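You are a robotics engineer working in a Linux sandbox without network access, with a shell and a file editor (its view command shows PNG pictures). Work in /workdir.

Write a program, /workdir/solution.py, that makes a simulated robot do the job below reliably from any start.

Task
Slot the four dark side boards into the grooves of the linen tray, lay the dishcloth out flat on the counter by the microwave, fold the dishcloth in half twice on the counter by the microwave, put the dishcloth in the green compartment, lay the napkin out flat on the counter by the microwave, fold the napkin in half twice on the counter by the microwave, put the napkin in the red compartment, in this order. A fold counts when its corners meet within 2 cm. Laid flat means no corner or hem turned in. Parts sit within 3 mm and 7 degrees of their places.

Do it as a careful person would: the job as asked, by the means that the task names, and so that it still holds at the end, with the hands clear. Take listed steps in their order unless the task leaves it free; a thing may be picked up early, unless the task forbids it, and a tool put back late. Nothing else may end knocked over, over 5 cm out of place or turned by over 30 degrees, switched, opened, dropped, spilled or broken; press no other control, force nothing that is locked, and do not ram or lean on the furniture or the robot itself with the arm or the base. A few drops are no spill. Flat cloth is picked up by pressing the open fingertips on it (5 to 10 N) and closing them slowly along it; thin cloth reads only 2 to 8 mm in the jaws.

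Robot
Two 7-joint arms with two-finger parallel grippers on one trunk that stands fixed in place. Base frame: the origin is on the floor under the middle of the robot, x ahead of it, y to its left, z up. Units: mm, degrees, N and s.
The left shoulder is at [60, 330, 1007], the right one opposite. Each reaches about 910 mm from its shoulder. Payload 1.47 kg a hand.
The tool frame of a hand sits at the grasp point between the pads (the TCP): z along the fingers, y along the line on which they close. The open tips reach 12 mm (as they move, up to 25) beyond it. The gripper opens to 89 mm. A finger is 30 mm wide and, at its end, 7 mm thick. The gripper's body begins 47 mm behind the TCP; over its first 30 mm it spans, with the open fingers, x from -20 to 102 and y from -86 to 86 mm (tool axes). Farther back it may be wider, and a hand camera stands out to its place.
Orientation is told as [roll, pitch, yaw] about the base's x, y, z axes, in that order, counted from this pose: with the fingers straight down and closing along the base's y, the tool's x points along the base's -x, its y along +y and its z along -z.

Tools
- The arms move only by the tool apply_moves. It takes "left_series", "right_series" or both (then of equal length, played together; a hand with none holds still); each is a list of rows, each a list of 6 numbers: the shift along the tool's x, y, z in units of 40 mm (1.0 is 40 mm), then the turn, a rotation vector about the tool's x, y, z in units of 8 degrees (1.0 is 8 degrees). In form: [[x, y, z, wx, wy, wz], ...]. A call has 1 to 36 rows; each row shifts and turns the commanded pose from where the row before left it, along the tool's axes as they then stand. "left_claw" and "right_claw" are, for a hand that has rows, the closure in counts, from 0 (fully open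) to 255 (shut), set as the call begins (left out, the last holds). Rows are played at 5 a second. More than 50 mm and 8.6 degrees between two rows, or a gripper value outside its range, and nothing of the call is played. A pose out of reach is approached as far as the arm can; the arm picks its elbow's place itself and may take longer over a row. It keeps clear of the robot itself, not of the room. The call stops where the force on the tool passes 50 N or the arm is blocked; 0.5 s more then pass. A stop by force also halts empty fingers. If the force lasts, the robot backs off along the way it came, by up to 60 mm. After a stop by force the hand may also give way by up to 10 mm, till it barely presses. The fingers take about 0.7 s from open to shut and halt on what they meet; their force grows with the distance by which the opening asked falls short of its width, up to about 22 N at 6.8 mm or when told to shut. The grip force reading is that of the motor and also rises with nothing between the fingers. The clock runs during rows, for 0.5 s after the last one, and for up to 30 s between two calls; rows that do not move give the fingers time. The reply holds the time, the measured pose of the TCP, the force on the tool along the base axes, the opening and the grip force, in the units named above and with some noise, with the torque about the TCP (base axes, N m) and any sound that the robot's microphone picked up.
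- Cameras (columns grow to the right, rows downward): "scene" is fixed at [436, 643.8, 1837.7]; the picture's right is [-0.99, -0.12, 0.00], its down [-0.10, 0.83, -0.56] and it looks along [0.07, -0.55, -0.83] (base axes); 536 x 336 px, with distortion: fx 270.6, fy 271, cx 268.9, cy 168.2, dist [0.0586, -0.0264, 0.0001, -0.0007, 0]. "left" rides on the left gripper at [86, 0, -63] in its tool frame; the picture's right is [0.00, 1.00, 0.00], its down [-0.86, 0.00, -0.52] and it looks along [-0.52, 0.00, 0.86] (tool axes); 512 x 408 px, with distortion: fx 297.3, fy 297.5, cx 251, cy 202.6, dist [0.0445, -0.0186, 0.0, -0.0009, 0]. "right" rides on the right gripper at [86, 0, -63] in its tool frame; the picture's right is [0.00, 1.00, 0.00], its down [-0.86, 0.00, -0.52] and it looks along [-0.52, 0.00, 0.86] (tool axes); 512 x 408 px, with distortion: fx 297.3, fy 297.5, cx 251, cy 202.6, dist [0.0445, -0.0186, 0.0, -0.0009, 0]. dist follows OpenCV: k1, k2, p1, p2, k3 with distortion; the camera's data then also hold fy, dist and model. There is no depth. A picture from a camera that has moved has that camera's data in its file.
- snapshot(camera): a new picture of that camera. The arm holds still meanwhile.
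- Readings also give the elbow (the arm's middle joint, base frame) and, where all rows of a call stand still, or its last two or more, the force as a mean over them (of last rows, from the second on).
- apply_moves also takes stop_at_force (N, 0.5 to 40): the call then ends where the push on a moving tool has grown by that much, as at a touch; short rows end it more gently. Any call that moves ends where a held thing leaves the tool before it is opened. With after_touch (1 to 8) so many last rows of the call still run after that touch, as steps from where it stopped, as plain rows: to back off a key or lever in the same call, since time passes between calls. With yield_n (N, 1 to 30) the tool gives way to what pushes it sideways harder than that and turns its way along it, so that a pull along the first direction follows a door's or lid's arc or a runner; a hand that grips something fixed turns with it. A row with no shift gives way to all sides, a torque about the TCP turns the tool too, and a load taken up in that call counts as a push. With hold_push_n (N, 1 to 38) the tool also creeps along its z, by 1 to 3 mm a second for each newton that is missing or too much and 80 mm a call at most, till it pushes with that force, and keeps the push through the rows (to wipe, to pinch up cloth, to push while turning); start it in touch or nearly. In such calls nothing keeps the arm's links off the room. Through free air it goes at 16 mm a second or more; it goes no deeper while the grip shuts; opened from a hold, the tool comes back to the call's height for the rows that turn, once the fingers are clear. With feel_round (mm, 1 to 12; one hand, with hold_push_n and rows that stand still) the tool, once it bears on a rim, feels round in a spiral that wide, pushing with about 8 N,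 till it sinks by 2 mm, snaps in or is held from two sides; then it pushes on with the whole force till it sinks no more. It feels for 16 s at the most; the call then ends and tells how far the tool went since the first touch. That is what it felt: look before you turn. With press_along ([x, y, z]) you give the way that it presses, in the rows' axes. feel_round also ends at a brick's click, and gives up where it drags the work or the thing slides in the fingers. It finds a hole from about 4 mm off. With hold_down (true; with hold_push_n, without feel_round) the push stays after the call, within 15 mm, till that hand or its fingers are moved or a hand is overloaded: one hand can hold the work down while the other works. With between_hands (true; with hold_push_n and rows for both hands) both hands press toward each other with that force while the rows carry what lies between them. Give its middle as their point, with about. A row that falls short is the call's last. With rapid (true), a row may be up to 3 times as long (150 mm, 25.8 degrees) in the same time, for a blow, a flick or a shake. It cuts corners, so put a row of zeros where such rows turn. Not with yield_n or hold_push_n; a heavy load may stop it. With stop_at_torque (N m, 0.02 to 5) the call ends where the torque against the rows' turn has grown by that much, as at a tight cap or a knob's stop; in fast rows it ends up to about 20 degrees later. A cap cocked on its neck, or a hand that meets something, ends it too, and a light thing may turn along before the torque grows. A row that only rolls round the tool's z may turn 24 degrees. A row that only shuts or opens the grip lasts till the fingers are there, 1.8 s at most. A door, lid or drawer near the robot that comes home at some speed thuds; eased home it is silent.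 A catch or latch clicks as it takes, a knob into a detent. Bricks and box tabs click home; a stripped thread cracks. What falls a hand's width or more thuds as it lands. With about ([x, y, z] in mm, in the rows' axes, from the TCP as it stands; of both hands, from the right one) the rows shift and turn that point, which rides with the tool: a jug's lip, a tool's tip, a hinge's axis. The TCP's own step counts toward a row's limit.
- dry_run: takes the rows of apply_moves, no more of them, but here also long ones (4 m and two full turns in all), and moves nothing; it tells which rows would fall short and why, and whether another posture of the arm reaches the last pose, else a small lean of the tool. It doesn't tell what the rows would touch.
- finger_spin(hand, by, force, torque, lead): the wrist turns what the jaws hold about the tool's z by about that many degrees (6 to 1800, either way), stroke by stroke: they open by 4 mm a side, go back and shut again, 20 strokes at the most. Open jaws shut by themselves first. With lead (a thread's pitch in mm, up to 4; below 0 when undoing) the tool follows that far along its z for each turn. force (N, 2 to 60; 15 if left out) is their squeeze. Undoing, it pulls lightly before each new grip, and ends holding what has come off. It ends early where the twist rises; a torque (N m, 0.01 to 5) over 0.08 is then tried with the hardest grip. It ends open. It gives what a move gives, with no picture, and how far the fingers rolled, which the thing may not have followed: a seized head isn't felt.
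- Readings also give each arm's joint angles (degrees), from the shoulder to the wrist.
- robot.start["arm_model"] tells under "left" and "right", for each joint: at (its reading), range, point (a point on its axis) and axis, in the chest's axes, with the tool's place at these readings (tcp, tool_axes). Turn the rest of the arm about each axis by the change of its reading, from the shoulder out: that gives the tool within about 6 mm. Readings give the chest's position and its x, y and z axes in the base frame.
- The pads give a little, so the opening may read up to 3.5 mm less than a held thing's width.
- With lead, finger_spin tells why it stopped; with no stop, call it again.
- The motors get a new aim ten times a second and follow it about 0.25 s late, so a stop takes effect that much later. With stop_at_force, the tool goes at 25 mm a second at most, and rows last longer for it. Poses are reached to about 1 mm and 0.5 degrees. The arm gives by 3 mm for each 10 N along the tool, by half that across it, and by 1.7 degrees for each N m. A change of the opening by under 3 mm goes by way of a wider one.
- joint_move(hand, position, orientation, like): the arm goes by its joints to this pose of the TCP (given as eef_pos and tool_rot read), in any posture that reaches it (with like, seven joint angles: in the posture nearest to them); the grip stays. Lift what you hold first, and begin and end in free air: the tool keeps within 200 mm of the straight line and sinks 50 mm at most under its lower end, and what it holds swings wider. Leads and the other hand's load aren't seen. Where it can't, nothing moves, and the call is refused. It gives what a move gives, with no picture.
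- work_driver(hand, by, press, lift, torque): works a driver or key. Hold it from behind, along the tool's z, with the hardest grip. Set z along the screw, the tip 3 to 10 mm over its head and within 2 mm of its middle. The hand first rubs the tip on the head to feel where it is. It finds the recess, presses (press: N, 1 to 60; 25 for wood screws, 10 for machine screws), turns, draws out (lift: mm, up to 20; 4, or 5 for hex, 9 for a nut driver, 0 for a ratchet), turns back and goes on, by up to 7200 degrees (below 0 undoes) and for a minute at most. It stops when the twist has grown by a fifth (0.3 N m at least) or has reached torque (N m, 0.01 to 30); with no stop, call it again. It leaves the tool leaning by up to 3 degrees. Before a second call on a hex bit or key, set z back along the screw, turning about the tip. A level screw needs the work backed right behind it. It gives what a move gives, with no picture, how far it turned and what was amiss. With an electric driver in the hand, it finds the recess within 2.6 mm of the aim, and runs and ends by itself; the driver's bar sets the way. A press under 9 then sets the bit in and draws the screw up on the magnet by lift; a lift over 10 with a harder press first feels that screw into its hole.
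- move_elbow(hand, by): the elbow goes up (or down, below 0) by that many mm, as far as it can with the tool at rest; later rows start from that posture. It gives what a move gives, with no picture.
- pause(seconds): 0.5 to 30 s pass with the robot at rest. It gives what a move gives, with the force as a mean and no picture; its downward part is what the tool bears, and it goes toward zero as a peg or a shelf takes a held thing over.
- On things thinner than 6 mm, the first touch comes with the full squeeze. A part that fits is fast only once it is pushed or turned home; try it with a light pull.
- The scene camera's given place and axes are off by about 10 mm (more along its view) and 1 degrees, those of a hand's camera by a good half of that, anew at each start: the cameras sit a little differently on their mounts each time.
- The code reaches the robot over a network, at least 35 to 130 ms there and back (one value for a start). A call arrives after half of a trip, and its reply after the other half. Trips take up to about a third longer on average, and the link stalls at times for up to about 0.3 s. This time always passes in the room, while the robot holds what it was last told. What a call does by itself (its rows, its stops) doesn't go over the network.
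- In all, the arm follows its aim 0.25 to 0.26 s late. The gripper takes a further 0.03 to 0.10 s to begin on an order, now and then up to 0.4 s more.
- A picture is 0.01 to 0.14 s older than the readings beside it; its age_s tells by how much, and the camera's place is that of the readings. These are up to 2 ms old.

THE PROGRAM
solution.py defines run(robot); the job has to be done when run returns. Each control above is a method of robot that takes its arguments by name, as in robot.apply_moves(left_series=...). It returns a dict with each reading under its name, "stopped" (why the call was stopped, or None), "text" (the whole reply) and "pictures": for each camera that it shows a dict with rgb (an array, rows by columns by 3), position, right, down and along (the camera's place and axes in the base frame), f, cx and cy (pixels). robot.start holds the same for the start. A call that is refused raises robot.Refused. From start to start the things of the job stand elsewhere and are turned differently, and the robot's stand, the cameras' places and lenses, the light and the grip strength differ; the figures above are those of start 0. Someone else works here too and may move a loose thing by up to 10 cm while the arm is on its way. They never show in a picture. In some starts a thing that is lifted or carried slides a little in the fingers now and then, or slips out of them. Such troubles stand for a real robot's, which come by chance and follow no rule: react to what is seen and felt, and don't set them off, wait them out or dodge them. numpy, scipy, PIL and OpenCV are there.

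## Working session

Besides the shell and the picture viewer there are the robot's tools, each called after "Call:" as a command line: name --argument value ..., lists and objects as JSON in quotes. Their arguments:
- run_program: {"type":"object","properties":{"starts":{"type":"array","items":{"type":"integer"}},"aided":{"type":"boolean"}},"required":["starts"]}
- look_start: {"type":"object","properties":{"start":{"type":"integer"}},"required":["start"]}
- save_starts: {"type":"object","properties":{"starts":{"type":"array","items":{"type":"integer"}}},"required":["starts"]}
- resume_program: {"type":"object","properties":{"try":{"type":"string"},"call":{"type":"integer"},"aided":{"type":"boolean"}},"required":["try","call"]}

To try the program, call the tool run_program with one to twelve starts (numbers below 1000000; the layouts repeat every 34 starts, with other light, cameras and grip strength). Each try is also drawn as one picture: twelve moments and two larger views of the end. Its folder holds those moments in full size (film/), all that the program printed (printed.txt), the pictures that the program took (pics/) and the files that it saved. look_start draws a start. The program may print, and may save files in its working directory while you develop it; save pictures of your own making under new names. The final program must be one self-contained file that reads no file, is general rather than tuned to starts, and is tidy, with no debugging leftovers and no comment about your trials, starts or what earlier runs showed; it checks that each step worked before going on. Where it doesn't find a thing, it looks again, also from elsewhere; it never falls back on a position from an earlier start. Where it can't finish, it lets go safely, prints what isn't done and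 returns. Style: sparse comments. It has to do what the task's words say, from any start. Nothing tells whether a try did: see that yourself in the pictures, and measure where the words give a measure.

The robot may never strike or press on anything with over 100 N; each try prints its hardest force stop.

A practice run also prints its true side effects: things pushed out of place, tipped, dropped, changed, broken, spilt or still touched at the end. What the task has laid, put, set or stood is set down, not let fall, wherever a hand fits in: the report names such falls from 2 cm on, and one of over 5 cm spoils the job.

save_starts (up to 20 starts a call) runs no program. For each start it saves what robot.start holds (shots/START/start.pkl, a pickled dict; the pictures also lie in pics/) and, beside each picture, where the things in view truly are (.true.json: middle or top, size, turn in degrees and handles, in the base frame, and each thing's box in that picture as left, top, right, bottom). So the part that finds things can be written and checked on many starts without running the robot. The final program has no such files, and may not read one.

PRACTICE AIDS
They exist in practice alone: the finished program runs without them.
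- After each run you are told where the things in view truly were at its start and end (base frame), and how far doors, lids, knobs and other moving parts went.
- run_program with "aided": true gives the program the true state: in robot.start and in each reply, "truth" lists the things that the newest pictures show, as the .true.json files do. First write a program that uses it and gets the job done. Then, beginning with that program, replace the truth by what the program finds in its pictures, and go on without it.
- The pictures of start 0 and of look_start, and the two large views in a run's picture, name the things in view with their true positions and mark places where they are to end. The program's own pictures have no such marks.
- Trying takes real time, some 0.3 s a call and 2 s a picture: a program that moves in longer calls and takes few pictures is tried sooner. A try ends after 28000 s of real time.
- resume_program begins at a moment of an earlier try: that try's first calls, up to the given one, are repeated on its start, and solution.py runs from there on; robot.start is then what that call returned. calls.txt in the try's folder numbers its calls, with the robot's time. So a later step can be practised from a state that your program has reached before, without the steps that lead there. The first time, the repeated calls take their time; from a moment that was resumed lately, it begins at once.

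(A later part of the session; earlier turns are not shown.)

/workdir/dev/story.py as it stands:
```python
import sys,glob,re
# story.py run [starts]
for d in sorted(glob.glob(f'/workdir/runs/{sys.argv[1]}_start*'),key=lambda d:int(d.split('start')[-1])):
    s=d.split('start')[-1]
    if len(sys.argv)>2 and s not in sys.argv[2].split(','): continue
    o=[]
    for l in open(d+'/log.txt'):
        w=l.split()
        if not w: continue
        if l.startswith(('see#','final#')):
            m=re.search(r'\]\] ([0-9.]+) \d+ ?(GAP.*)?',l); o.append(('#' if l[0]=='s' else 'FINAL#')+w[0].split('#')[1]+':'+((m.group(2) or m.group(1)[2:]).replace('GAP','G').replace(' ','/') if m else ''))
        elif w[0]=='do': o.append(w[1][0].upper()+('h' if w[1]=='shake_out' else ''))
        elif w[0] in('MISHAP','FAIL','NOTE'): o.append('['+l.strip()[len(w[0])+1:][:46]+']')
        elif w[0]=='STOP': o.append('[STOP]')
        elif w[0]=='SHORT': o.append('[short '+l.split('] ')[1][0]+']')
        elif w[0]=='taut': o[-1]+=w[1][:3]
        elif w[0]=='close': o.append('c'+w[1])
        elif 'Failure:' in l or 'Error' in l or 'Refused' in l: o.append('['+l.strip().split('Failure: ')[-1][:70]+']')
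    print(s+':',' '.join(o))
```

Call:
run_program --starts '[2,7,15,22,26,34,35,37,39,48,56,67]' --aided true

```text
start 2: the program ran to its end; ended at 341 s after 213 calls; force stops 0; side effects: none; picture: runs/054_start2/film.png
truly, at the start (base frame, mm): side board middle [497.0, -388.0, 942.0], turned 5.0 degrees; side board middle [500.0, -422.0, 942.0], turned 5.0 degrees; side board middle [503.0, -456.0, 942.0], turned 5.0 degrees; side board middle [505.0, -490.0, 942.0], turned 5.0 degrees; dishcloth middle [631.0, 150.0, 929.0], its own corners [[591.0, 243.0, 929.0], [699.0, 179.0, 911.0], [693.0, 146.0, 920.0], [516.0, 171.0, 911.0]], 26% lying open; counter by the microwave top [630.0, 250.0, 910.0], turned -90.0 degrees; green compartment top [502.0, -242.0, 926.0], turned -90.0 degrees; napkin middle [775.0, 393.0, 933.0], its own corners [[786.0, 369.0, 911.0], [751.0, 288.0, 913.0], [796.0, 324.0, 911.0], [776.0, 477.0, 911.0]], 20% lying open; red compartment top [502.0, -48.0, 926.0], turned -90.0 degrees; linen tray middle [505.0, -145.0, 933.0], turned -90.0 degrees; slotted rack middle [501.0, -439.0, 918.0], turned -85.0 degrees
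truly, at the end (base frame, mm): side board middle [497.0, -388.0, 942.0], turned 5.0 degrees; side board middle [500.0, -422.0, 942.0], turned 5.0 degrees; side board middle [503.0, -456.0, 942.0], turned 5.0 degrees; side board middle [505.0, -490.0, 942.0], turned 5.0 degrees; dishcloth middle [503.0, -222.0, 947.0], its own corners [[436.0, -239.0, 933.0], [464.0, -209.0, 927.0], [451.0, -153.0, 927.0], [456.0, -238.0, 927.0]], 17% lying open; counter by the microwave top [630.0, 250.0, 910.0], turned -90.0 degrees; green compartment top [502.0, -242.0, 926.0], turned -90.0 degrees; napkin middle [529.0, 224.0, 926.0], its own corners [[548.0, 205.0, 911.0], [399.0, 134.0, 911.0], [610.0, 154.0, 911.0], [562.0, 335.0, 911.0]], 28% lying open; red compartment top [502.0, -48.0, 926.0], turned -90.0 degrees; slotted rack middle [501.0, -439.0, 918.0], turned -85.0 degrees; cheddar strip middle [457.0, -572.0, 920.0], turned -2.0 degrees; cheddar strip middle [553.0, -572.0, 920.0], turned 2.0 degrees; linen tray middle [505.0, -145.0, 933.0], turned -90.0 degrees; ham strip middle [457.0, -644.0, 921.0], turned -2.0 degrees; ham strip middle [553.0, -644.0, 921.0], turned 2.0 degrees; bread slice middle [712.0, -269.0, 928.0]
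truly, parts that move: left cabinet drawer slides from 0 (shut) to 475 (open) mm: 0 at the start, 0 to 0 on the way, 0 at the end; microwave door turns from 0 (shut) to 100 (open) degrees: 0 at the start, 0 to 0 on the way, 0 at the end; microwave power dial turns from 0 (shut) to 180 (open) degrees: 180 at the start, 180 to 180 on the way, 180 at the end; middle cabinet drawer slides from 0 (shut) to 475 (open) mm: 0 at the start, 0 to 0 on the way, 0 at the end; microwave timer dial turns from 0 (shut) to 300 (open) degrees: 0 at the start, 0 to 0 on the way, 0 at the end

start 7: the program ran to its end; ended at 478 s after 289 calls; force stops 0; side effects: none; picture: runs/054_start7/film.png
truly, at the start (base frame, mm): side board middle [539.0, -344.0, 942.0], turned -2.0 degrees; side board middle [538.0, -378.0, 942.0], turned -2.0 degrees; side board middle [537.0, -412.0, 942.0], turned -2.0 degrees; side board middle [536.0, -446.0, 942.0], turned -2.0 degrees; dishcloth middle [681.0, 200.0, 929.0], its own corners [[641.0, 293.0, 929.0], [749.0, 229.0, 911.0], [743.0, 196.0, 920.0], [566.0, 221.0, 911.0]], 26% lying open; counter by the microwave top [680.0, 300.0, 910.0], turned -90.0 degrees; green compartment top [552.0, -192.0, 926.0], turned -90.0 degrees; napkin middle [825.0, 443.0, 933.0], its own corners [[836.0, 419.0, 911.0], [801.0, 338.0, 913.0], [846.0, 374.0, 911.0], [826.0, 527.0, 911.0]], 20% lying open; red compartment top [552.0, 2.0, 926.0], turned -90.0 degrees; linen tray middle [555.0, -95.0, 933.0], turned -90.0 degrees; slotted rack middle [538.0, -395.0, 918.0], turned -92.0 degrees
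truly, at the end (base frame, mm): side board middle [539.0, -344.0, 942.0], turned -2.0 degrees; side board middle [538.0, -378.0, 942.0], turned -2.0 degrees; side board middle [537.0, -412.0, 942.0], turned -2.0 degrees; side board middle [536.0, -446.0, 942.0], turned -2.0 degrees; dishcloth middle [561.0, -182.0, 946.0], its own corners [[501.0, -152.0, 927.0], [510.0, -137.0, 927.0], [500.0, -171.0, 927.0], [502.0, -169.0, 927.0]], 15% lying open; counter by the microwave top [680.0, 300.0, 910.0], turned -90.0 degrees; green compartment top [552.0, -192.0, 926.0], turned -90.0 degrees; napkin middle [514.0, 200.0, 913.0], its own corners [[442.0, 270.0, 914.0], [443.0, 267.0, 911.0], [450.0, 266.0, 912.0], [447.0, 267.0, 911.0]], 26% lying open; red compartment top [552.0, 2.0, 926.0], turned -90.0 degrees; slotted rack middle [538.0, -395.0, 918.0], turned -92.0 degrees; cheddar strip middle [507.0, -522.0, 920.0], turned -2.0 degrees; cheddar strip middle [603.0, -522.0, 920.0], turned 2.0 degrees; ham strip middle [507.0, -594.0, 921.0], turned -2.0 degrees; filling tray middle [555.0, -630.0, 914.0], turned -90.0 degrees; tomato slice middle [507.0, -666.0, 921.0], turned -2.0 degrees; left cabinet drawer middle [642.0, 255.0, 778.0], slid to 0.0 (shut 0.0, open 475.0)
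truly, parts that move: left cabinet drawer slides from 0 (shut) to 475 (open) mm: 0 at the start, 0 to 0 on the way, 0 at the end; microwave door turns from 0 (shut) to 100 (open) degrees: 0 at the start, 0 to 0 on the way, 0 at the end; microwave timer dial turns from 0 (shut) to 300 (open) degrees: 0 at the start, 0 to 0 on the way, 0 at the end; microwave power dial turns from 0 (shut) to 180 (open) degrees: 180 at the start, 180 to 180 on the way, 180 at the end; middle cabinet drawer slides from 0 (shut) to 475 (open) mm: 0 at the start, 0 to 0 on the way, 0 at the end

start 15: the program ran to its end; ended at 343 s after 208 calls; force stops 0; side effects: none; picture: runs/054_start15/film.png
truly, at the start (base frame, mm): side board middle [441.0, -349.0, 942.0], turned -3.0 degrees; side board middle [439.0, -383.0, 942.0], turned -3.0 degrees; side board middle [437.0, -417.0, 942.0], turned -3.0 degrees; side board middle [435.0, -451.0, 942.0], turned -3.0 degrees; dishcloth middle [581.0, 200.0, 929.0], its own corners [[541.0, 293.0, 929.0], [649.0, 229.0, 911.0], [643.0, 196.0, 920.0], [466.0, 221.0, 911.0]], 26% lying open; counter by the microwave top [580.0, 300.0, 910.0], turned -90.0 degrees; green compartment top [452.0, -192.0, 926.0], turned -90.0 degrees; napkin middle [725.0, 443.0, 933.0], its own corners [[736.0, 419.0, 911.0], [701.0, 338.0, 913.0], [746.0, 374.0, 911.0], [726.0, 527.0, 911.0]], 20% lying open; red compartment top [452.0, 2.0, 926.0], turned -90.0 degrees; linen tray middle [455.0, -95.0, 933.0], turned -90.0 degrees; slotted rack middle [438.0, -400.0, 918.0], turned -93.0 degrees; bread slice middle [662.0, -219.0, 928.0]; bread slice middle [660.0, -63.0, 928.0]; plastic board middle [720.0, -140.0, 915.0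], turned -90.0 degrees
truly, at the end (base frame, mm): side board middle [441.0, -349.0, 942.0], turned -3.0 degrees; side board middle [439.0, -383.0, 942.0], turned -3.0 degrees; side board middle [437.0, -417.0, 942.0], turned -3.0 degrees; side board middle [435.0, -451.0, 942.0], turned -3.0 degrees; dishcloth middle [458.0, -194.0, 950.0], its own corners [[398.0, -143.0, 928.0], [397.0, -146.0, 933.0], [492.0, -129.0, 927.0], [409.0, -167.0, 928.0]], 19% lying open; counter by the microwave top [580.0, 300.0, 910.0], turned -90.0 degrees; green compartment top [452.0, -192.0, 926.0], turned -90.0 degrees; napkin middle [486.0, 351.0, 916.0], its own corners [[365.0, 416.0, 911.0], [343.0, 242.0, 918.0], [623.0, 232.0, 911.0], [618.0, 410.0, 911.0]], 67% lying open; red compartment top [452.0, 2.0, 926.0], turned -90.0 degrees; slotted rack middle [438.0, -400.0, 918.0], turned -93.0 degrees; cheddar strip middle [503.0, -522.0, 920.0], turned 2.0 degrees; cheddar strip middle [407.0, -522.0, 920.0], turned -2.0 degrees; ham strip middle [503.0, -594.0, 921.0], turned 2.0 degrees; ham strip middle [407.0, -594.0, 921.0], turned -2.0 degrees; filling tray middle [455.0, -630.0, 914.0], turned -90.0 degrees; high heat spatula middle [750.0, -405.0, 926.0], turned 177.0 degrees
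truly, parts that move: left cabinet drawer slides from 0 (shut) to 475 (open) mm: 0 at the start, 0 to 0 on the way, 0 at the end; microwave door turns from 0 (shut) to 100 (open) degrees: 0 at the start, 0 to 0 on the way, 0 at the end; microwave timer dial turns from 0 (shut) to 300 (open) degrees: 0 at the start, 0 to 0 on the way, 0 at the end; microwave power dial turns from 0 (shut) to 180 (open) degrees: 180 at the start, 180 to 180 on the way, 180 at the end; middle cabinet drawer slides from 0 (shut) to 475 (open) mm: 0 at the start, 0 to 0 on the way, 0 at the end

start 22: the program ran to its end; ended at 451 s after 259 calls; force stops 0; side effects: none; picture: runs/054_start22/film.png
truly, at the start (base frame, mm): side board middle [503.0, -395.0, 942.0], turned -1.0 degrees; side board middle [502.0, -429.0, 942.0], turned -1.0 degrees; side board middle [501.0, -463.0, 942.0], turned -1.0 degrees; side board middle [500.0, -497.0, 942.0], turned -1.0 degrees; dishcloth middle [631.0, 150.0, 929.0], its own corners [[591.0, 243.0, 929.0], [699.0, 179.0, 911.0], [693.0, 146.0, 920.0], [516.0, 171.0, 911.0]], 26% lying open; counter by the microwave top [630.0, 250.0, 910.0], turned -90.0 degrees; green compartment top [502.0, -242.0, 926.0], turned -90.0 degrees; napkin middle [775.0, 393.0, 933.0], its own corners [[786.0, 369.0, 911.0], [751.0, 288.0, 913.0], [796.0, 324.0, 911.0], [776.0, 477.0, 911.0]], 20% lying open; red compartment top [502.0, -48.0, 926.0], turned -90.0 degrees; linen tray middle [505.0, -145.0, 933.0], turned -90.0 degrees; slotted rack middle [501.0, -446.0, 918.0], turned -91.0 degrees; bread slice middle [712.0, -269.0, 928.0]; cheddar strip middle [457.0, -572.0, 920.0], turned -2.0 degrees; bread slice middle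 [710.0, -113.0, 928.0]; cheddar strip middle [553.0, -572.0, 920.0], turned 2.0 degrees; middle cabinet drawer middle [592.0, -365.0, 778.0], slid to 0.0 (shut 0.0, open 475.0)
truly, at the end (base frame, mm): side board middle [503.0, -395.0, 942.0], turned -1.0 degrees; side board middle [502.0, -429.0, 942.0], turned -1.0 degrees; side board middle [501.0, -463.0, 942.0], turned -1.0 degrees; side board middle [500.0, -497.0, 942.0], turned -1.0 degrees; dishcloth middle [504.0, -256.0, 950.0], its own corners [[445.0, -210.0, 929.0], [443.0, -209.0, 930.0], [449.0, -227.0, 927.0], [466.0, -214.0, 927.0]], 16% lying open; counter by the microwave top [630.0, 250.0, 910.0], turned -90.0 degrees; green compartment top [502.0, -242.0, 926.0], turned -90.0 degrees; napkin middle [489.0, 216.0, 911.0], its own corners [[345.0, 291.0, 911.0], [348.0, 284.0, 898.0], [635.0, 281.0, 911.0], [633.0, 283.0, 911.0]], 50% lying open; red compartment top [502.0, -48.0, 926.0], turned -90.0 degrees; microwave power dial middle [890.0, 66.0, 1105.0], turned to 180.0 degrees (shut 0.0, open 180.0); microwave timer dial middle [890.0, 66.0, 1008.0], turned to 0.0 degrees (shut 0.0, open 300.0); slotted rack middle [501.0, -446.0, 918.0], turned -91.0 degrees; bread slice middle [710.0, -113.0, 928.0]; microwave door middle [918.0, 296.0, 1052.0], turned to 0.0 degrees (shut 0.0, open 100.0); cheddar strip middle [457.0, -572.0, 920.0], turned -2.0 degrees; ham slice middle [821.0, -111.0, 923.0]
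truly, parts that move: middle cabinet drawer slides from 0 (shut) to 475 (open) mm: 0 at the start, 0 to 0 on the way, 0 at the end; microwave door turns from 0 (shut) to 100 (open) degrees: 0 at the start, 0 to 0 on the way, 0 at the end; microwave timer dial turns from 0 (shut) to 300 (open) degrees: 0 at the start, 0 to 0 on the way, 0 at the end; microwave power dial turns from 0 (shut) to 180 (open) degrees: 180 at the start, 180 to 180 on the way, 180 at the end; left cabinet drawer slides from 0 (shut) to 475 (open) mm: 0 at the start, 0 to 0 on the way, 0 at the end

start 26: the program ran to its end; ended at 374 s after 224 calls; force stops 0; side effects: none; picture: runs/054_start26/film.png
truly, at the start (base frame, mm): side board middle [509.0, -403.0, 942.0], turned 0.0 degrees; side board middle [509.0, -437.0, 942.0], turned 0.0 degrees; side board middle [509.0, -471.0, 942.0], turned 0.0 degrees; side board middle [509.0, -505.0, 942.0], turned 0.0 degrees; dishcloth middle [631.0, 150.0, 929.0], its own corners [[591.0, 243.0, 929.0], [698.0, 179.0, 911.0], [693.0, 146.0, 920.0], [516.0, 171.0, 911.0]], 26% lying open; counter by the microwave top [630.0, 250.0, 910.0], turned -90.0 degrees; green compartment top [502.0, -242.0, 926.0], turned -90.0 degrees; napkin middle [775.0, 393.0, 933.0], its own corners [[786.0, 369.0, 911.0], [751.0, 288.0, 913.0], [796.0, 324.0, 911.0], [776.0, 477.0, 911.0]], 20% lying open; red compartment top [502.0, -48.0, 926.0], turned -90.0 degrees; linen tray middle [505.0, -145.0, 933.0], turned -90.0 degrees; slotted rack middle [509.0, -454.0, 918.0], turned -90.0 degrees
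truly, at the end (base frame, mm): side board middle [509.0, -403.0, 942.0], turned 0.0 degrees; side board middle [509.0, -437.0, 942.0], turned 0.0 degrees; side board middle [509.0, -471.0, 942.0], turned 0.0 degrees; side board middle [509.0, -505.0, 942.0], turned 0.0 degrees; dishcloth middle [509.0, -225.0, 949.0], its own corners [[546.0, -181.0, 927.0], [435.0, -219.0, 929.0], [475.0, -221.0, 927.0], [544.0, -221.0, 927.0]], 19% lying open; counter by the microwave top [630.0, 250.0, 910.0], turned -90.0 degrees; green compartment top [502.0, -242.0, 926.0], turned -90.0 degrees; napkin middle [488.0, -48.0, 929.0], its own corners [[417.0, 18.0, 936.0], [416.0, 18.0, 929.0], [413.0, 18.0, 927.0], [415.0, 18.0, 927.0]], 26% lying open; red compartment top [502.0, -48.0, 926.0], turned -90.0 degrees; slotted rack middle [509.0, -454.0, 918.0], turned -90.0 degrees; linen tray middle [505.0, -145.0, 933.0], turned -90.0 degrees; cheddar strip middle [457.0, -572.0, 920.0], turned -2.0 degrees; cheddar strip middle [553.0, -572.0, 920.0], turned 2.0 degrees; bread slice middle [710.0, -113.0, 928.0]; ham strip middle [457.0, -644.0, 921.0], turned -2.0 degrees; ham strip middle [553.0, -644.0, 921.0], turned 2.0 degrees
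truly, parts that move: left cabinet drawer slides from 0 (shut) to 475 (open) mm: 0 at the start, 0 to 0 on the way, 0 at the end; microwave door turns from 0 (shut) to 100 (open) degrees: 0 at the start, 0 to 0 on the way, 0 at the end; microwave timer dial turns from 0 (shut) to 300 (open) degrees: 0 at the start, 0 to 0 on the way, 0 at the end; microwave power dial turns from 0 (shut) to 180 (open) degrees: 180 at the start, 180 to 180 on the way, 180 at the end; middle cabinet drawer slides from 0 (shut) to 475 (open) mm: 0 at the start, 0 to 0 on the way, 0 at the end

start 34: the program ran to its end; ended at 424 s after 250 calls; force stops 0; side effects: none; picture: runs/054_start34/film.png
truly, at the start (base frame, mm): side board middle [509.0, -393.0, 942.0], turned -4.0 degrees; side board middle [506.0, -427.0, 942.0], turned -4.0 degrees; side board middle [504.0, -461.0, 942.0], turned -4.0 degrees; side board middle [501.0, -495.0, 942.0], turned -4.0 degrees; dishcloth middle [631.0, 150.0, 929.0], its own corners [[591.0, 243.0, 929.0], [698.0, 179.0, 911.0], [693.0, 146.0, 920.0], [516.0, 171.0, 911.0]], 26% lying open; counter by the microwave top [630.0, 250.0, 910.0], turned -90.0 degrees; green compartment top [502.0, -242.0, 926.0], turned -90.0 degrees; napkin middle [775.0, 393.0, 933.0], its own corners [[786.0, 369.0, 911.0], [751.0, 288.0, 913.0], [796.0, 324.0, 911.0], [776.0, 477.0, 911.0]], 20% lying open; red compartment top [502.0, -48.0, 926.0], turned -90.0 degrees; linen tray middle [505.0, -145.0, 933.0], turned -90.0 degrees; slotted rack middle [505.0, -444.0, 918.0], turned -94.0 degrees
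truly, at the end (base frame, mm): side board middle [509.0, -393.0, 942.0], turned -4.0 degrees; side board middle [506.0, -427.0, 942.0], turned -4.0 degrees; side board middle [504.0, -461.0, 942.0], turned -4.0 degrees; side board middle [501.0, -495.0, 942.0], turned -4.0 degrees; dishcloth middle [490.0, -237.0, 930.0], its own corners [[416.0, -176.0, 936.0], [420.0, -177.0, 937.0], [415.0, -175.0, 927.0], [415.0, -179.0, 935.0]], 26% lying open; counter by the microwave top [630.0, 250.0, 910.0], turned -90.0 degrees; green compartment top [502.0, -242.0, 926.0], turned -90.0 degrees; napkin middle [490.0, -43.0, 929.0], its own corners [[417.0, 24.0, 933.0], [431.0, 9.0, 929.0], [412.0, 19.0, 928.0], [415.0, 20.0, 927.0]], 27% lying open; red compartment top [502.0, -48.0, 926.0], turned -90.0 degrees; slotted rack middle [505.0, -444.0, 918.0], turned -94.0 degrees; linen tray middle [505.0, -145.0, 933.0], turned -90.0 degrees; cheddar strip middle [457.0, -572.0, 920.0], turned -2.0 degrees; cheddar strip middle [553.0, -572.0, 920.0], turned 2.0 degrees; bread slice middle [710.0, -113.0, 928.0]; ham strip middle [457.0, -644.0, 921.0], turned -2.0 degrees; bread slice middle [712.0, -269.0, 928.0]
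truly, parts that move: left cabinet drawer slides from 0 (shut) to 475 (open) mm: 0 at the start, 0 to 0 on the way, 0 at the end; microwave door turns from 0 (shut) to 100 (open) degrees: 0 at the start, 0 to 0 on the way, 0 at the end; microwave timer dial turns from 0 (shut) to 300 (open) degrees: 0 at the start, 0 to 0 on the way, 0 at the end; microwave power dial turns from 0 (shut) to 180 (open) degrees: 180 at the start, 180 to 180 on the way, 180 at the end; middle cabinet drawer slides from 0 (shut) to 475 (open) mm: 0 at the start, 0 to 0 on the way, 0 at the end

start 35: the program ran to its end; ended at 452 s after 253 calls; force stops 0; side effects: none; picture: runs/054_start35/film.png
truly, at the start (base frame, mm): side board middle [502.0, -380.0, 942.0], turned -3.0 degrees; side board middle [500.0, -414.0, 942.0], turned -3.0 degrees; side board middle [498.0, -448.0, 942.0], turned -3.0 degrees; side board middle [496.0, -482.0, 942.0], turned -3.0 degrees; dishcloth middle [631.0, 150.0, 929.0], its own corners [[591.0, 243.0, 929.0], [699.0, 179.0, 911.0], [693.0, 146.0, 920.0], [516.0, 171.0, 911.0]], 26% lying open; counter by the microwave top [630.0, 250.0, 910.0], turned -90.0 degrees; green compartment top [502.0, -242.0, 926.0], turned -90.0 degrees; napkin middle [775.0, 393.0, 933.0], its own corners [[786.0, 369.0, 911.0], [751.0, 288.0, 913.0], [796.0, 324.0, 911.0], [776.0, 477.0, 911.0]], 20% lying open; red compartment top [502.0, -48.0, 926.0], turned -90.0 degrees; ham strip middle [457.0, -644.0, 921.0], turned -2.0 degrees; cheddar strip middle [457.0, -572.0, 920.0], turned -2.0 degrees; tomato slice middle [457.0, -716.0, 921.0], turned -2.0 degrees; filling tray middle [505.0, -680.0, 914.0], turned -90.0 degrees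; mozzarella slice middle [457.0, -788.0, 921.0], turned -2.0 degrees; ham strip middle [553.0, -644.0, 921.0], turned 2.0 degrees; cheddar strip middle [553.0, -572.0, 920.0], turned 2.0 degrees
truly, at the end (base frame, mm): side board middle [502.0, -380.0, 942.0], turned -3.0 degrees; side board middle [500.0, -414.0, 942.0], turned -3.0 degrees; side board middle [498.0, -448.0, 942.0], turned -3.0 degrees; side board middle [496.0, -482.0, 942.0], turned -3.0 degrees; dishcloth middle [487.0, -242.0, 931.0], its own corners [[417.0, -181.0, 938.0], [423.0, -175.0, 944.0], [424.0, -173.0, 946.0], [419.0, -176.0, 934.0]], 25% lying open; counter by the microwave top [630.0, 250.0, 910.0], turned -90.0 degrees; green compartment top [502.0, -242.0, 926.0], turned -90.0 degrees; napkin middle [493.0, -45.0, 929.0], its own corners [[418.0, 21.0, 929.0], [419.0, 20.0, 928.0], [416.0, 16.0, 927.0], [417.0, 16.0, 927.0]], 26% lying open; red compartment top [502.0, -48.0, 926.0], turned -90.0 degrees; slotted rack middle [499.0, -431.0, 918.0], turned -93.0 degrees; linen tray middle [505.0, -145.0, 933.0], turned -90.0 degrees; cheddar strip middle [457.0, -572.0, 920.0], turned -2.0 degrees; cheddar strip middle [553.0, -572.0, 920.0], turned 2.0 degrees; bread slice middle [710.0, -113.0, 928.0]; ham strip middle [457.0, -644.0, 921.0], turned -2.0 degrees; bread slice middle [712.0, -269.0, 928.0]
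truly, parts that move: microwave door turns from 0 (shut) to 100 (open) degrees: 0 at the start, 0 to 0 on the way, 0 at the end; microwave power dial turns from 0 (shut) to 180 (open) degrees: 180 at the start, 180 to 180 on the way, 180 at the end; left cabinet drawer slides from 0 (shut) to 475 (open) mm: 0 at the start, 0 to 0 on the way, 0 at the end; middle cabinet drawer slides from 0 (shut) to 475 (open) mm: 0 at the start, 0 to 0 on the way, 0 at the end; microwave timer dial turns from 0 (shut) to 300 (open) degrees: 0 at the start, 0 to 0 on the way, 0 at the end

start 37: the program ran to its end; ended at 448 s after 280 calls; force stops 0; side effects: none; picture: runs/054_start37/film.png
truly, at the start (base frame, mm): side board middle [530.0, -336.0, 942.0], turned 5.0 degrees; side board middle [533.0, -370.0, 942.0], turned 5.0 degrees; side board middle [536.0, -404.0, 942.0], turned 5.0 degrees; side board middle [539.0, -438.0, 942.0], turned 5.0 degrees; dishcloth middle [681.0, 200.0, 929.0], its own corners [[641.0, 293.0, 929.0], [749.0, 229.0, 911.0], [743.0, 196.0, 920.0], [566.0, 221.0, 911.0]], 26% lying open; counter by the microwave top [680.0, 300.0, 910.0], turned -90.0 degrees; green compartment top [552.0, -192.0, 926.0], turned -90.0 degrees; napkin middle [825.0, 443.0, 933.0], its own corners [[836.0, 419.0, 911.0], [801.0, 338.0, 913.0], [846.0, 374.0, 911.0], [826.0, 527.0, 911.0]], 20% lying open; red compartment top [552.0, 2.0, 926.0], turned -90.0 degrees; linen tray middle [555.0, -95.0, 933.0], turned -90.0 degrees; slotted rack middle [535.0, -387.0, 918.0], turned -85.0 degrees
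truly, at the end (base frame, mm): side board middle [530.0, -336.0, 942.0], turned 5.0 degrees; side board middle [533.0, -370.0, 942.0], turned 5.0 degrees; side board middle [536.0, -404.0, 942.0], turned 5.0 degrees; side board middle [539.0, -438.0, 942.0], turned 5.0 degrees; dishcloth middle [564.0, -193.0, 950.0], its own corners [[503.0, -215.0, 927.0], [515.0, -147.0, 927.0], [588.0, -153.0, 964.0], [591.0, -140.0, 933.0]], 22% lying open; counter by the microwave top [680.0, 300.0, 910.0], turned -90.0 degrees; green compartment top [552.0, -192.0, 926.0], turned -90.0 degrees; napkin middle [515.0, 228.0, 913.0], its own corners [[449.0, 297.0, 911.0], [447.0, 297.0, 919.0], [450.0, 296.0, 917.0], [446.0, 289.0, 911.0]], 26% lying open; red compartment top [552.0, 2.0, 926.0], turned -90.0 degrees; slotted rack middle [535.0, -387.0, 918.0], turned -85.0 degrees; cheddar strip middle [507.0, -522.0, 920.0], turned -2.0 degrees; cheddar strip middle [603.0, -522.0, 920.0], turned 2.0 degrees; ham strip middle [507.0, -594.0, 921.0], turned -2.0 degrees; ham strip middle [603.0, -594.0, 921.0], turned 2.0 degrees; filling tray middle [555.0, -630.0, 914.0], turned -90.0 degrees; tomato slice middle [507.0, -666.0, 921.0], turned -2.0 degrees
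truly, parts that move: left cabinet drawer slides from 0 (shut) to 475 (open) mm: 0 at the start, 0 to 0 on the way, 0 at the end; microwave door turns from 0 (shut) to 100 (open) degrees: 0 at the start, 0 to 0 on the way, 0 at the end; microwave power dial turns from 0 (shut) to 180 (open) degrees: 180 at the start, 180 to 180 on the way, 180 at the end; middle cabinet drawer slides from 0 (shut) to 475 (open) mm: 0 at the start, 0 to 0 on the way, 0 at the end; microwave timer dial turns from 0 (shut) to 300 (open) degrees: 0 at the start, 0 to 0 on the way, 0 at the end

start 39: the program ran to its end; ended at 351 s after 209 calls; force stops 0; side effects: none; picture: runs/054_start39/film.png
truly, at the start (base frame, mm): side board middle [451.0, -331.0, 942.0], turned 4.0 degrees; side board middle [454.0, -365.0, 942.0], turned 4.0 degrees; side board middle [456.0, -399.0, 942.0], turned 4.0 degrees; side board middle [458.0, -433.0, 942.0], turned 4.0 degrees; dishcloth middle [581.0, 200.0, 929.0], its own corners [[541.0, 293.0, 929.0], [649.0, 229.0, 911.0], [643.0, 196.0, 920.0], [466.0, 221.0, 911.0]], 26% lying open; counter by the microwave top [580.0, 300.0, 910.0], turned -90.0 degrees; green compartment top [452.0, -192.0, 926.0], turned -90.0 degrees; napkin middle [725.0, 443.0, 933.0], its own corners [[736.0, 419.0, 911.0], [701.0, 338.0, 913.0], [746.0, 374.0, 911.0], [726.0, 527.0, 911.0]], 20% lying open; red compartment top [452.0, 2.0, 926.0], turned -90.0 degrees; linen tray middle [455.0, -95.0, 933.0], turned -90.0 degrees; slotted rack middle [455.0, -382.0, 918.0], turned -86.0 degrees
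truly, at the end (base frame, mm): side board middle [451.0, -331.0, 942.0], turned 4.0 degrees; side board middle [454.0, -365.0, 942.0], turned 4.0 degrees; side board middle [456.0, -399.0, 942.0], turned 4.0 degrees; side board middle [458.0, -433.0, 942.0], turned 4.0 degrees; dishcloth middle [452.0, -192.0, 949.0], its own corners [[391.0, -186.0, 927.0], [387.0, -175.0, 927.0], [389.0, -159.0, 927.0], [396.0, -158.0, 927.0]], 16% lying open; counter by the microwave top [580.0, 300.0, 910.0], turned -90.0 degrees; green compartment top [452.0, -192.0, 926.0], turned -90.0 degrees; napkin middle [489.0, 347.0, 916.0], its own corners [[373.0, 405.0, 911.0], [347.0, 234.0, 926.0], [626.0, 233.0, 911.0], [612.0, 410.0, 918.0]], 67% lying open; red compartment top [452.0, 2.0, 926.0], turned -90.0 degrees; slotted rack middle [455.0, -382.0, 918.0], turned -86.0 degrees; cheddar strip middle [503.0, -522.0, 920.0], turned 2.0 degrees; cheddar strip middle [407.0, -522.0, 920.0], turned -2.0 degrees; ham strip middle [503.0, -594.0, 921.0], turned 2.0 degrees; ham strip middle [407.0, -594.0, 921.0], turned -2.0 degrees; high heat spatula middle [750.0, -405.0, 926.0], turned 177.0 degrees; filling tray middle [455.0, -630.0, 914.0], turned -90.0 degrees
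truly, parts that move: left cabinet drawer slides from 0 (shut) to 475 (open) mm: 0 at the start, 0 to 0 on the way, 0 at the end; microwave door turns from 0 (shut) to 100 (open) degrees: 0 at the start, 0 to 0 on the way, 0 at the end; microwave timer dial turns from 0 (shut) to 300 (open) degrees: 0 at the start, 0 to 0 on the way, 0 at the end; microwave power dial turns from 0 (shut) to 180 (open) degrees: 180 at the start, 180 to 180 on the way, 180 at the end; middle cabinet drawer slides from 0 (shut) to 475 (open) mm: 0 at the start, 0 to 0 on the way, 0 at the end

start 48: the program ran to its end; ended at 453 s after 273 calls; force stops 0; side effects: none; picture: runs/054_start48/film.png
truly, at the start (base frame, mm): side board middle [454.0, -439.0, 942.0], turned 5.0 degrees; side board middle [457.0, -473.0, 942.0], turned 5.0 degrees; side board middle [460.0, -507.0, 942.0], turned 5.0 degrees; side board middle [463.0, -540.0, 942.0], turned 5.0 degrees; dishcloth middle [581.0, 100.0, 929.0], its own corners [[541.0, 193.0, 929.0], [648.0, 129.0, 911.0], [643.0, 96.0, 920.0], [466.0, 121.0, 911.0]], 26% lying open; counter by the microwave top [580.0, 200.0, 910.0], turned -90.0 degrees; green compartment top [452.0, -292.0, 926.0], turned -90.0 degrees; napkin middle [725.0, 343.0, 933.0], its own corners [[736.0, 319.0, 911.0], [701.0, 238.0, 913.0], [746.0, 274.0, 911.0], [726.0, 427.0, 911.0]], 20% lying open; red compartment top [452.0, -98.0, 926.0], turned -90.0 degrees; linen tray middle [455.0, -195.0, 933.0], turned -90.0 degrees; slotted rack middle [458.0, -490.0, 918.0], turned -85.0 degrees; left cabinet drawer middle [542.0, 155.0, 778.0], slid to 0.0 (shut 0.0, open 475.0); bread slice middle [660.0, -163.0, 928.0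]
truly, at the end (base frame, mm): side board middle [454.0, -439.0, 942.0], turned 5.0 degrees; side board middle [457.0, -473.0, 942.0], turned 5.0 degrees; side board middle [460.0, -507.0, 942.0], turned 5.0 degrees; side board middle [463.0, -540.0, 942.0], turned 5.0 degrees; dishcloth middle [455.0, -285.0, 947.0], its own corners [[391.0, -299.0, 927.0], [394.0, -266.0, 927.0], [391.0, -267.0, 927.0], [388.0, -277.0, 927.0]], 16% lying open; counter by the microwave top [580.0, 200.0, 910.0], turned -90.0 degrees; green compartment top [452.0, -292.0, 926.0], turned -90.0 degrees; napkin middle [419.0, 231.0, 913.0], its own corners [[352.0, 300.0, 929.0], [355.0, 287.0, 925.0], [356.0, 303.0, 913.0], [352.0, 303.0, 913.0]], 27% lying open; red compartment top [452.0, -98.0, 926.0], turned -90.0 degrees; slotted rack middle [458.0, -490.0, 918.0], turned -85.0 degrees; linen tray middle [455.0, -195.0, 933.0], turned -90.0 degrees; bread slice middle [662.0, -319.0, 928.0]; cheddar strip middle [407.0, -622.0, 920.0], turned -2.0 degrees; cheddar strip middle [503.0, -622.0, 920.0], turned 2.0 degrees; high heat spatula middle [750.0, -505.0, 926.0], turned 177.0 degrees; bread slice middle [660.0, -163.0, 928.0]
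truly, parts that move: left cabinet drawer slides from 0 (shut) to 475 (open) mm: 0 at the start, 0 to 0 on the way, 0 at the end; microwave timer dial turns from 0 (shut) to 300 (open) degrees: 0 at the start, 0 to 0 on the way, 0 at the end; microwave door turns from 0 (shut) to 100 (open) degrees: 0 at the start, 0 to 0 on the way, 0 at the end; microwave power dial turns from 0 (shut) to 180 (open) degrees: 180 at the start, 180 to 180 on the way, 180 at the end; middle cabinet drawer slides from 0 (shut) to 475 (open) mm: 0 at the start, 0 to 0 on the way, 0 at the end

start 56: the program ran to its end; ended at 345 s after 213 calls; force stops 0; side effects: none; picture: runs/054_start56/film.png
truly, at the start (base frame, mm): side board middle [503.0, -395.0, 942.0], turned -1.0 degrees; side board middle [502.0, -429.0, 942.0], turned -1.0 degrees; side board middle [501.0, -463.0, 942.0], turned -1.0 degrees; side board middle [500.0, -497.0, 942.0], turned -1.0 degrees; dishcloth middle [631.0, 150.0, 929.0], its own corners [[591.0, 243.0, 929.0], [699.0, 179.0, 911.0], [693.0, 146.0, 920.0], [516.0, 171.0, 911.0]], 26% lying open; counter by the microwave top [630.0, 250.0, 910.0], turned -90.0 degrees; green compartment top [502.0, -242.0, 926.0], turned -90.0 degrees; napkin middle [775.0, 393.0, 933.0], its own corners [[786.0, 369.0, 911.0], [751.0, 288.0, 913.0], [796.0, 324.0, 911.0], [776.0, 477.0, 911.0]], 20% lying open; red compartment top [502.0, -48.0, 926.0], turned -90.0 degrees; linen tray middle [505.0, -145.0, 933.0], turned -90.0 degrees; slotted rack middle [501.0, -446.0, 918.0], turned -91.0 degrees
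truly, at the end (base frame, mm): side board middle [503.0, -395.0, 942.0], turned -1.0 degrees; side board middle [502.0, -429.0, 942.0], turned -1.0 degrees; side board middle [501.0, -463.0, 942.0], turned -1.0 degrees; side board middle [500.0, -497.0, 942.0], turned -1.0 degrees; dishcloth middle [487.0, -243.0, 930.0], its own corners [[414.0, -185.0, 931.0], [419.0, -188.0, 935.0], [412.0, -184.0, 930.0], [411.0, -187.0, 931.0]], 26% lying open; counter by the microwave top [630.0, 250.0, 910.0], turned -90.0 degrees; green compartment top [502.0, -242.0, 926.0], turned -90.0 degrees; napkin middle [471.0, 294.0, 924.0], its own corners [[517.0, 285.0, 911.0], [462.0, 138.0, 911.0], [562.0, 319.0, 911.0], [395.0, 393.0, 911.0]], 31% lying open; red compartment top [502.0, -48.0, 926.0], turned -90.0 degrees; slotted rack middle [501.0, -446.0, 918.0], turned -91.0 degrees; cheddar strip middle [457.0, -572.0, 920.0], turned -2.0 degrees; cheddar strip middle [553.0, -572.0, 920.0], turned 2.0 degrees; linen tray middle [505.0, -145.0, 933.0], turned -90.0 degrees; ham strip middle [457.0, -644.0, 921.0], turned -2.0 degrees; ham strip middle [553.0, -644.0, 921.0], turned 2.0 degrees; bread slice middle [712.0, -269.0, 928.0]
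truly, parts that move: left cabinet drawer slides from 0 (shut) to 475 (open) mm: 0 at the start, 0 to 0 on the way, 0 at the end; microwave timer dial turns from 0 (shut) to 300 (open) degrees: 0 at the start, 0 to 0 on the way, 0 at the end; microwave door turns from 0 (shut) to 100 (open) degrees: 0 at the start, 0 to 0 on the way, 0 at the end; microwave power dial turns from 0 (shut) to 180 (open) degrees: 180 at the start, 180 to 180 on the way, 180 at the end; middle cabinet drawer slides from 0 (shut) to 475 (open) mm: 0 at the start, 0 to 0 on the way, 0 at the end

start 67: the program ran to its end; ended at 445 s after 264 calls; force stops 0; side effects: none; picture: runs/054_start67/film.png
truly, at the start (base frame, mm): side board middle [516.0, -280.0, 942.0], turned 2.0 degrees; side board middle [517.0, -314.0, 942.0], turned 2.0 degrees; side board middle [518.0, -348.0, 942.0], turned 2.0 degrees; side board middle [520.0, -382.0, 942.0], turned 2.0 degrees; dishcloth middle [631.0, 250.0, 929.0], its own corners [[591.0, 343.0, 929.0], [699.0, 279.0, 911.0], [693.0, 246.0, 920.0], [516.0, 271.0, 911.0]], 26% lying open; counter by the microwave top [630.0, 350.0, 910.0], turned -90.0 degrees; green compartment top [502.0, -142.0, 926.0], turned -90.0 degrees; napkin middle [775.0, 493.0, 933.0], its own corners [[786.0, 469.0, 911.0], [751.0, 388.0, 913.0], [796.0, 424.0, 911.0], [776.0, 577.0, 911.0]], 20% lying open; red compartment top [502.0, 52.0, 926.0], turned -90.0 degrees; linen tray middle [505.0, -45.0, 933.0], turned -90.0 degrees; slotted rack middle [518.0, -331.0, 918.0], turned -88.0 degrees; bread slice middle [712.0, -169.0, 928.0]; bread slice middle [710.0, -13.0, 928.0]; cheddar strip middle [457.0, -472.0, 920.0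], turned -2.0 degrees
truly, at the end (base frame, mm): side board middle [516.0, -280.0, 942.0], turned 2.0 degrees; side board middle [517.0, -314.0, 942.0], turned 2.0 degrees; side board middle [518.0, -348.0, 942.0], turned 2.0 degrees; side board middle [520.0, -382.0, 942.0], turned 2.0 degrees; dishcloth middle [508.0, -144.0, 952.0], its own corners [[429.0, -122.0, 930.0], [456.0, -132.0, 927.0], [451.0, -138.0, 929.0], [432.0, -124.0, 927.0]], 15% lying open; counter by the microwave top [630.0, 350.0, 910.0], turned -90.0 degrees; green compartment top [502.0, -142.0, 926.0], turned -90.0 degrees; napkin middle [464.0, 239.0, 913.0], its own corners [[388.0, 304.0, 915.0], [390.0, 296.0, 914.0], [392.0, 302.0, 912.0], [390.0, 304.0, 912.0]], 26% lying open; red compartment top [502.0, 52.0, 926.0], turned -90.0 degrees; cheddar strip middle [457.0, -472.0, 920.0], turned -2.0 degrees; slotted rack middle [518.0, -331.0, 918.0], turned -88.0 degrees; cheddar strip middle [553.0, -472.0, 920.0], turned 2.0 degrees; ham strip middle [457.0, -544.0, 921.0], turned -2.0 degrees; ham strip middle [553.0, -544.0, 921.0], turned 2.0 degrees; filling tray middle [505.0, -580.0, 914.0], turned -90.0 degrees; tomato slice middle [457.0, -616.0, 921.0], turned -2.0 degrees
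truly, parts that move: left cabinet drawer slides from 0 (shut) to 475 (open) mm: 0 at the start, 0 to 0 on the way, 0 at the end; microwave door turns from 0 (shut) to 100 (open) degrees: 0 at the start, 0 to 0 on the way, 0 at the end; microwave power dial turns from 0 (shut) to 180 (open) degrees: 180 at the start, 180 to 180 on the way, 180 at the end; middle cabinet drawer slides from 0 (shut) to 475 (open) mm: 0 at the start, 0 to 0 on the way, 0 at the end; microwave timer dial turns from 0 (shut) to 300 (open) degrees: 0 at the start, 0 to 0 on the way, 0 at the end
```

```bash
cd /workdir && python3 dev/story.py 054
```

```text
2: #1:26 D #2:30 S234 #3:75 S D #4:77 S299 #5:93 I I I #6:95 S302 #7:97 I I #8:98 #9:G2/13/16 #10:G2/13/14 [0] [time] #12:G4/17 #13:20 D #14:28 [enough]
7: #1:26 D #2:30 D #3:45 D #4:42 S310 #5:77 D #6:80 S301 #7:96 I I [STOP] #8:97 #9:G2/10/15 #10:G2/9/9 [0] #12:G4/14 [time] #13:G4/18 #14:20 D [the pinch came up empty] #15:21 D #16:27 S295 #17:95 I [STOP] I #18:97 #19:G2/6/7 #20:G2/4/7 [0] [time]
15: #1:26 D #2:30 D #3:44 D #4:51 D #5:66 S287 #6:74 D #7:76 S301 #8:96 I I #9:98 #10:G2/11/12 #11:G2/5/7 [0] [time] #13:G4/9 #14:20 D #15:28 S207 #16:67 [enough]
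22: #1:26 D #2:30 S310 #3:60 D #4:50 S288 #5:70 D #6:84 S301 #7:97 I I #8:00 #9:G2/11/14 #10:G2/5/14 [0] [time] #12:G4/9 #13:20 D #14:27 D #15:30 S304 #16:94 I I #17:97 #18:G2/6/16 [time]
26: #1:26 D #2:30 S234 #3:76 D #4:65 S288 #5:63 S206 #6:76 [enough] #7:76 #8:20 D #9:28 S288 #10:91 I I #11:97 #12:G2/6/15 #13:G2/4/12 [0] #15:G4/5 #16:G4/10 [0] [in 0.96 89] FINAL#17:G4/9
34: #1:26 D #2:63 S310 #3:96 I I [STOP] #4:98 #5:G2/11/14 #6:G2/8/11 [0] #8:G4/17 #9:G4/17 [0] [in 0.95 89] FINAL#10:G4/11 #11:20 D #12:28 S277 #13:91 I I #14:97 #15:G2/5/21 #16:G2/1/17 [0] #18:G4/21 #19:G4/20 [0] [in 0.96 89] FINAL#20:G4/21
35: #1:26 D #2:71 S301 #3:96 I I [STOP] #4:98 #5:G2/9/10 #6:G2/3/6 [0] #8:G4/8 #9:G4/8 [0] [in 0.94 86] FINAL#10:G4/13 #11:20 D #12:28 S286 #13:92 I I #14:98 #15:G2/4/18 #16:G2/1/16 [0] #18:G4/6 #19:G4/10 [0] [in 0.95 85] FINAL#20:G4/5
37: #1:26 D #2:30 D #3:35 D #4:51 D #5:54 S310 #6:77 D #7:81 S310 #8:77 [enough] #9:77 #10:20 D #11:26 D #12:30 D #13:31 S206 #14:38 D #15:38 S322 #16:96 I I I #17:97 #18:G2/10/14 #19:G2/7/7 [0] [time]
39: #1:26 D #2:59 S310 #3:87 S229 #4:83 I I I #5:84 S301 #6:00 I I #7:99 #8:G2/6/9 #9:G2/4/7 [0] [time] #11:G4/9 #12:20 D #13:28 S202 #14:67 [enough]
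48: #1:26 D #2:28 S310 #3:47 S [the pinch came up empty] #4:48 S285 #5:93 I I #6:97 #7:G2/8/37 #8:G2/8/35 [0] #10:G4/18 #11:G4/23 [1434] [a layer was missed] [time] #12:G4/30 #13:20 D #14:28 S306 #15:95 I I #16:97 #17:G2/7/10 #18:G2/5/9 [12] [time]
56: #1:26 D #2:59 S [flips -1 1]275 #3:69 D #4:77 S289 #5:96 I I #6:99 #7:G2/10/14 #8:G2/6/11 [0] #10:G4/9 #11:G4/10 [256] [a layer was missed] #12:G4/10 [0] [in 0.94 91] FINAL#13:G4/9 #14:20 D #15:27 D #16:31 [enough]
67: #1:26 D #2:58 S D #3:57 S S267 #4:63 D #5:73 S201 #6:73 S301 #7:98 I I #8:00 #9:G2/3/3 #10:G2/3/5 [0] [time] #12:G4/15 #13:20 D #14:27 S272 #15:92 I I #16:96 #17:G2/8/10 #18:G2/5/10 [0] [time]
```

```bash
cd /workdir && grep -B2 -A1 STOP runs/054_start{7,34}/log.txt | cut -c1-260; grep -E "see#" runs/054_start34/log.txt | awk '{print $1,$3}' | tr '\n' ' '; echo; python3 dev/fs.py 054 | cut -c1-250; python3 dev/stw.py 054
```

```text
runs/054_start7/log.txt-  do iron -0.67 [[720.0, 185.0], -65.0]
runs/054_start7/log.txt-  do iron -6.40 [[720.0, 455.0], 66.0]
runs/054_start7/log.txt:STOP 163.60 stopped in row 3 (left hand): the held thing left the tool; the commanded pose is now the measured one
runs/054_start7/log.txt-see#8 t 167.60 77183 [[727, 175, 911], [453, 179, 911], [443, 464, 911], [722, 456, 911]] 0.97 919 
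--
runs/054_start7/log.txt-  flat? 282 [284.0, 278.0] dent 14 [5, 3, 0, 12]
runs/054_start7/log.txt-  do iron 0.49 [[725.0, 182.0], -65.0]
runs/054_start7/log.txt:STOP 377.20 stopped in row 3 (left hand): the held thing left the tool; the commanded pose is now the measured one
runs/054_start7/log.txt-  do iron -11.72 [[711.0, 461.0], 66.0]
--
runs/054_start34/log.txt-  do iron -0.91 [[681.0, 135.0], -66.0]
runs/054_start34/log.txt-  do iron -7.79 [[678.0, 408.0], 65.0]
runs/054_start34/log.txt:STOP 75.10 stopped in row 3 (left hand): the held thing left the tool; the commanded pose is now the measured one
runs/054_start34/log.txt-see#4 t 77.70 75765 [[699, 138, 914], [417, 122, 911], [400, 404, 911], [683, 411, 921]] 0.98 921 
see#1 6.70 see#2 22.50 see#3 53.70 see#4 77.70 see#5 117.20 see#6 131.40 see#8 165.80 see#9 174.50 see#11 217.70 see#12 235.80 see#13 271.60 see#14 296.50 see#15 332.90 see#16 346.60 see#18 383.80 see#19 393.50 
D P z1,1,1,1 54/15#9 L272 far 265,-48 3,3,3 near -22,-43,3 7,2,-1 h20/19 w[3.7,3.1] || G4/9 -2,3,-2 0,1,7 -3,1,7
D P z1,1,1,1 54/22#8 L271 far 263,7 4,3,2 near -21,13,0 14,0,1 h20/20 w[3.6,3.4] || G4/9 -1,4,-2 3,1,6 -2,0,5
D P z1,1,1,1 54/39#7 L275 far 264,-48 3,1,3 near -23,-40,-1 6,4,0 h21/22 w[3.7,2.9] || G4/9 0,2,-2 0,2,6 -3,-1,7
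D P z1,1,1,1 54/7#8 L275 far 265,-47 6,6,4 near -22,-35,6 9,2,-3 h22/21 w[4.3,3.3] || G4/14 -2,9,-2 2,5,11 1,6,10
D P z1,1,1,2 54/67#8 L278 far 260,-55 -3,2,-1 near -23,-48,-8 4,3,2 h18/14 w[2.8,4.7] || G4/15 5,-1,0 -10,-3,5 -10,-4,3
D P z1,1,11,1 54/35#4 L277 far 263,10 -6,2,2 near -22,8,-7 -1,3,2 h21/22 w[2.6,2.4] || G4/8 4,3,-4 1,7,3 3,4,0 h19/23 w[4.4,4.2] F G4/13
D P z1,4,11,1 54/34#4 L272 far 259,0 7,7,5 near -19,6,-5 7,0,4 h18/19 w[3.4,3.0] || G4/17 -4,5,-11 1,3,6 -3,4,1 h22/23 w[6.2,3.9] F G4/11
D P z1,6,1,1 54/56#6 L271 far 262,3 -2,6,1 near -20,-3,-14 2,-4,11 h19/20 w[2.3,2.9] || G4/9 -1,4,-2 6,5,5 1,8,0 h22/18 w[4.0,2.5] F G4/9
D P z5,1,15,9 54/48#6 L274 far 268,27 8,29,18 near -8,68,5 7,-1,4 h12/19 w[2.2,2.7] || G4/18 -1,4,-9 9,3,6 5,3,5 h22/24 w[2.8,4.5]
D P z5,1,3,1 54/2#8 L277 far 262,6 -12,7,-5 near -22,17,0 -5,-13,0 h26/31 w[3.1,3.4] || G4/17 7,7,0 14,1,5 14,9,4
N P z0,8,1,1 54/37#17 L281 far 273,-42 -3,7,-1 near -12,-39,-9 -3,3,6 h18/23 w[4.4,3.2]
N P z1,11,1,1 54/35#14 L286 far 275,8 0,1,0 near -8,13,-15 -11,2,12 h16/19 w[4.3,2.4] || G4/6 -2,-2,0 -1,4,3 1,4,0 h19/22 w[4.2,3.1] F G4/5
N P z1,12,1,1 54/48#16 L283 far 275,55 4,4,0 near -11,59,-11 -3,5,8 h14/16 w[3.1,2.1]
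N P z1,14,1,1 54/22#17 L281
N P z1,16,1,1 54/34#14 L281 far 277,10 0,1,0 near -4,2,-11 -11,12,6 h13/17 w[2.4,2.3] || G4/21 2,-1,-1 3,5,3 17,-11,1 h18/20 w[3.8,3.2] F G4/21
N P z1,4,1,1 54/7#18 L284 far 274,-38 2,4,0 near -14,-24,-10 -3,2,6 h15/20 w[3.6,4.2]
N P z1,5,1,1 54/67#16 L282 far 274,-51 5,1,0 near -14,-39,-7 0,8,6 h13/21 w[2.9,2.2]
N P z1,9,1,1 54/26#11 L285 far 272,8 -3,3,-1 near -11,13,-14 -9,5,7 h19/20 w[2.4,2.3] || G4/5 2,2,0 0,0,5 2,1,1 h22/20 w[4.9,3.6] F G4/9
54/26 see -22,-1,1 -18,-1,-6 -19,-2,-9 -17,0,-8 | held 17,25 17,24 17,21 13,23 w[3.3,3.6] | F 4,0,10 3,0,3 0,0,1 2,0,1
54/34 see -19,-1,6 -23,-1,2 -22,-6,1 -18,0,-11 | held 20,25 20,26 19,23 14,26 w[4.1,3.9] | F 5,-2,11 1,-1,10 0,-4,9 0,0,1
54/34 see -20,0,-5 -8,-16,0 -19,-5,-14 -18,-6,-13 | held 19,29 4,13 19,23 15,22 w[3.5,3.2] | F 5,0,7 19,-15,3 0,-5,2 3,-4,1
54/35 see -17,0,13 -15,-2,11 -19,-6,9 -15,-3,5 | held 17,31 12,28 14,23 8,27 w[3.5,4.0] | F 7,0,20 6,-2,18 0,-8,12 2,-3,8
54/35 see -20,0,-3 -14,-1,-9 -16,-5,-10 -16,-6,-11 | held 18,27 15,25 15,20 12,20 w[3.3,3.1] | F 2,0,3 3,-1,2 0,-5,1 1,-5,1
54/56 see -22,-5,6 -25,0,0 -26,-6,-1 -26,-3,-4 | held 21,19 23,24 22,17 19,20 w[4.6,4.1] | F 8,-4,9 3,-1,5 0,-3,5 1,0,4
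```

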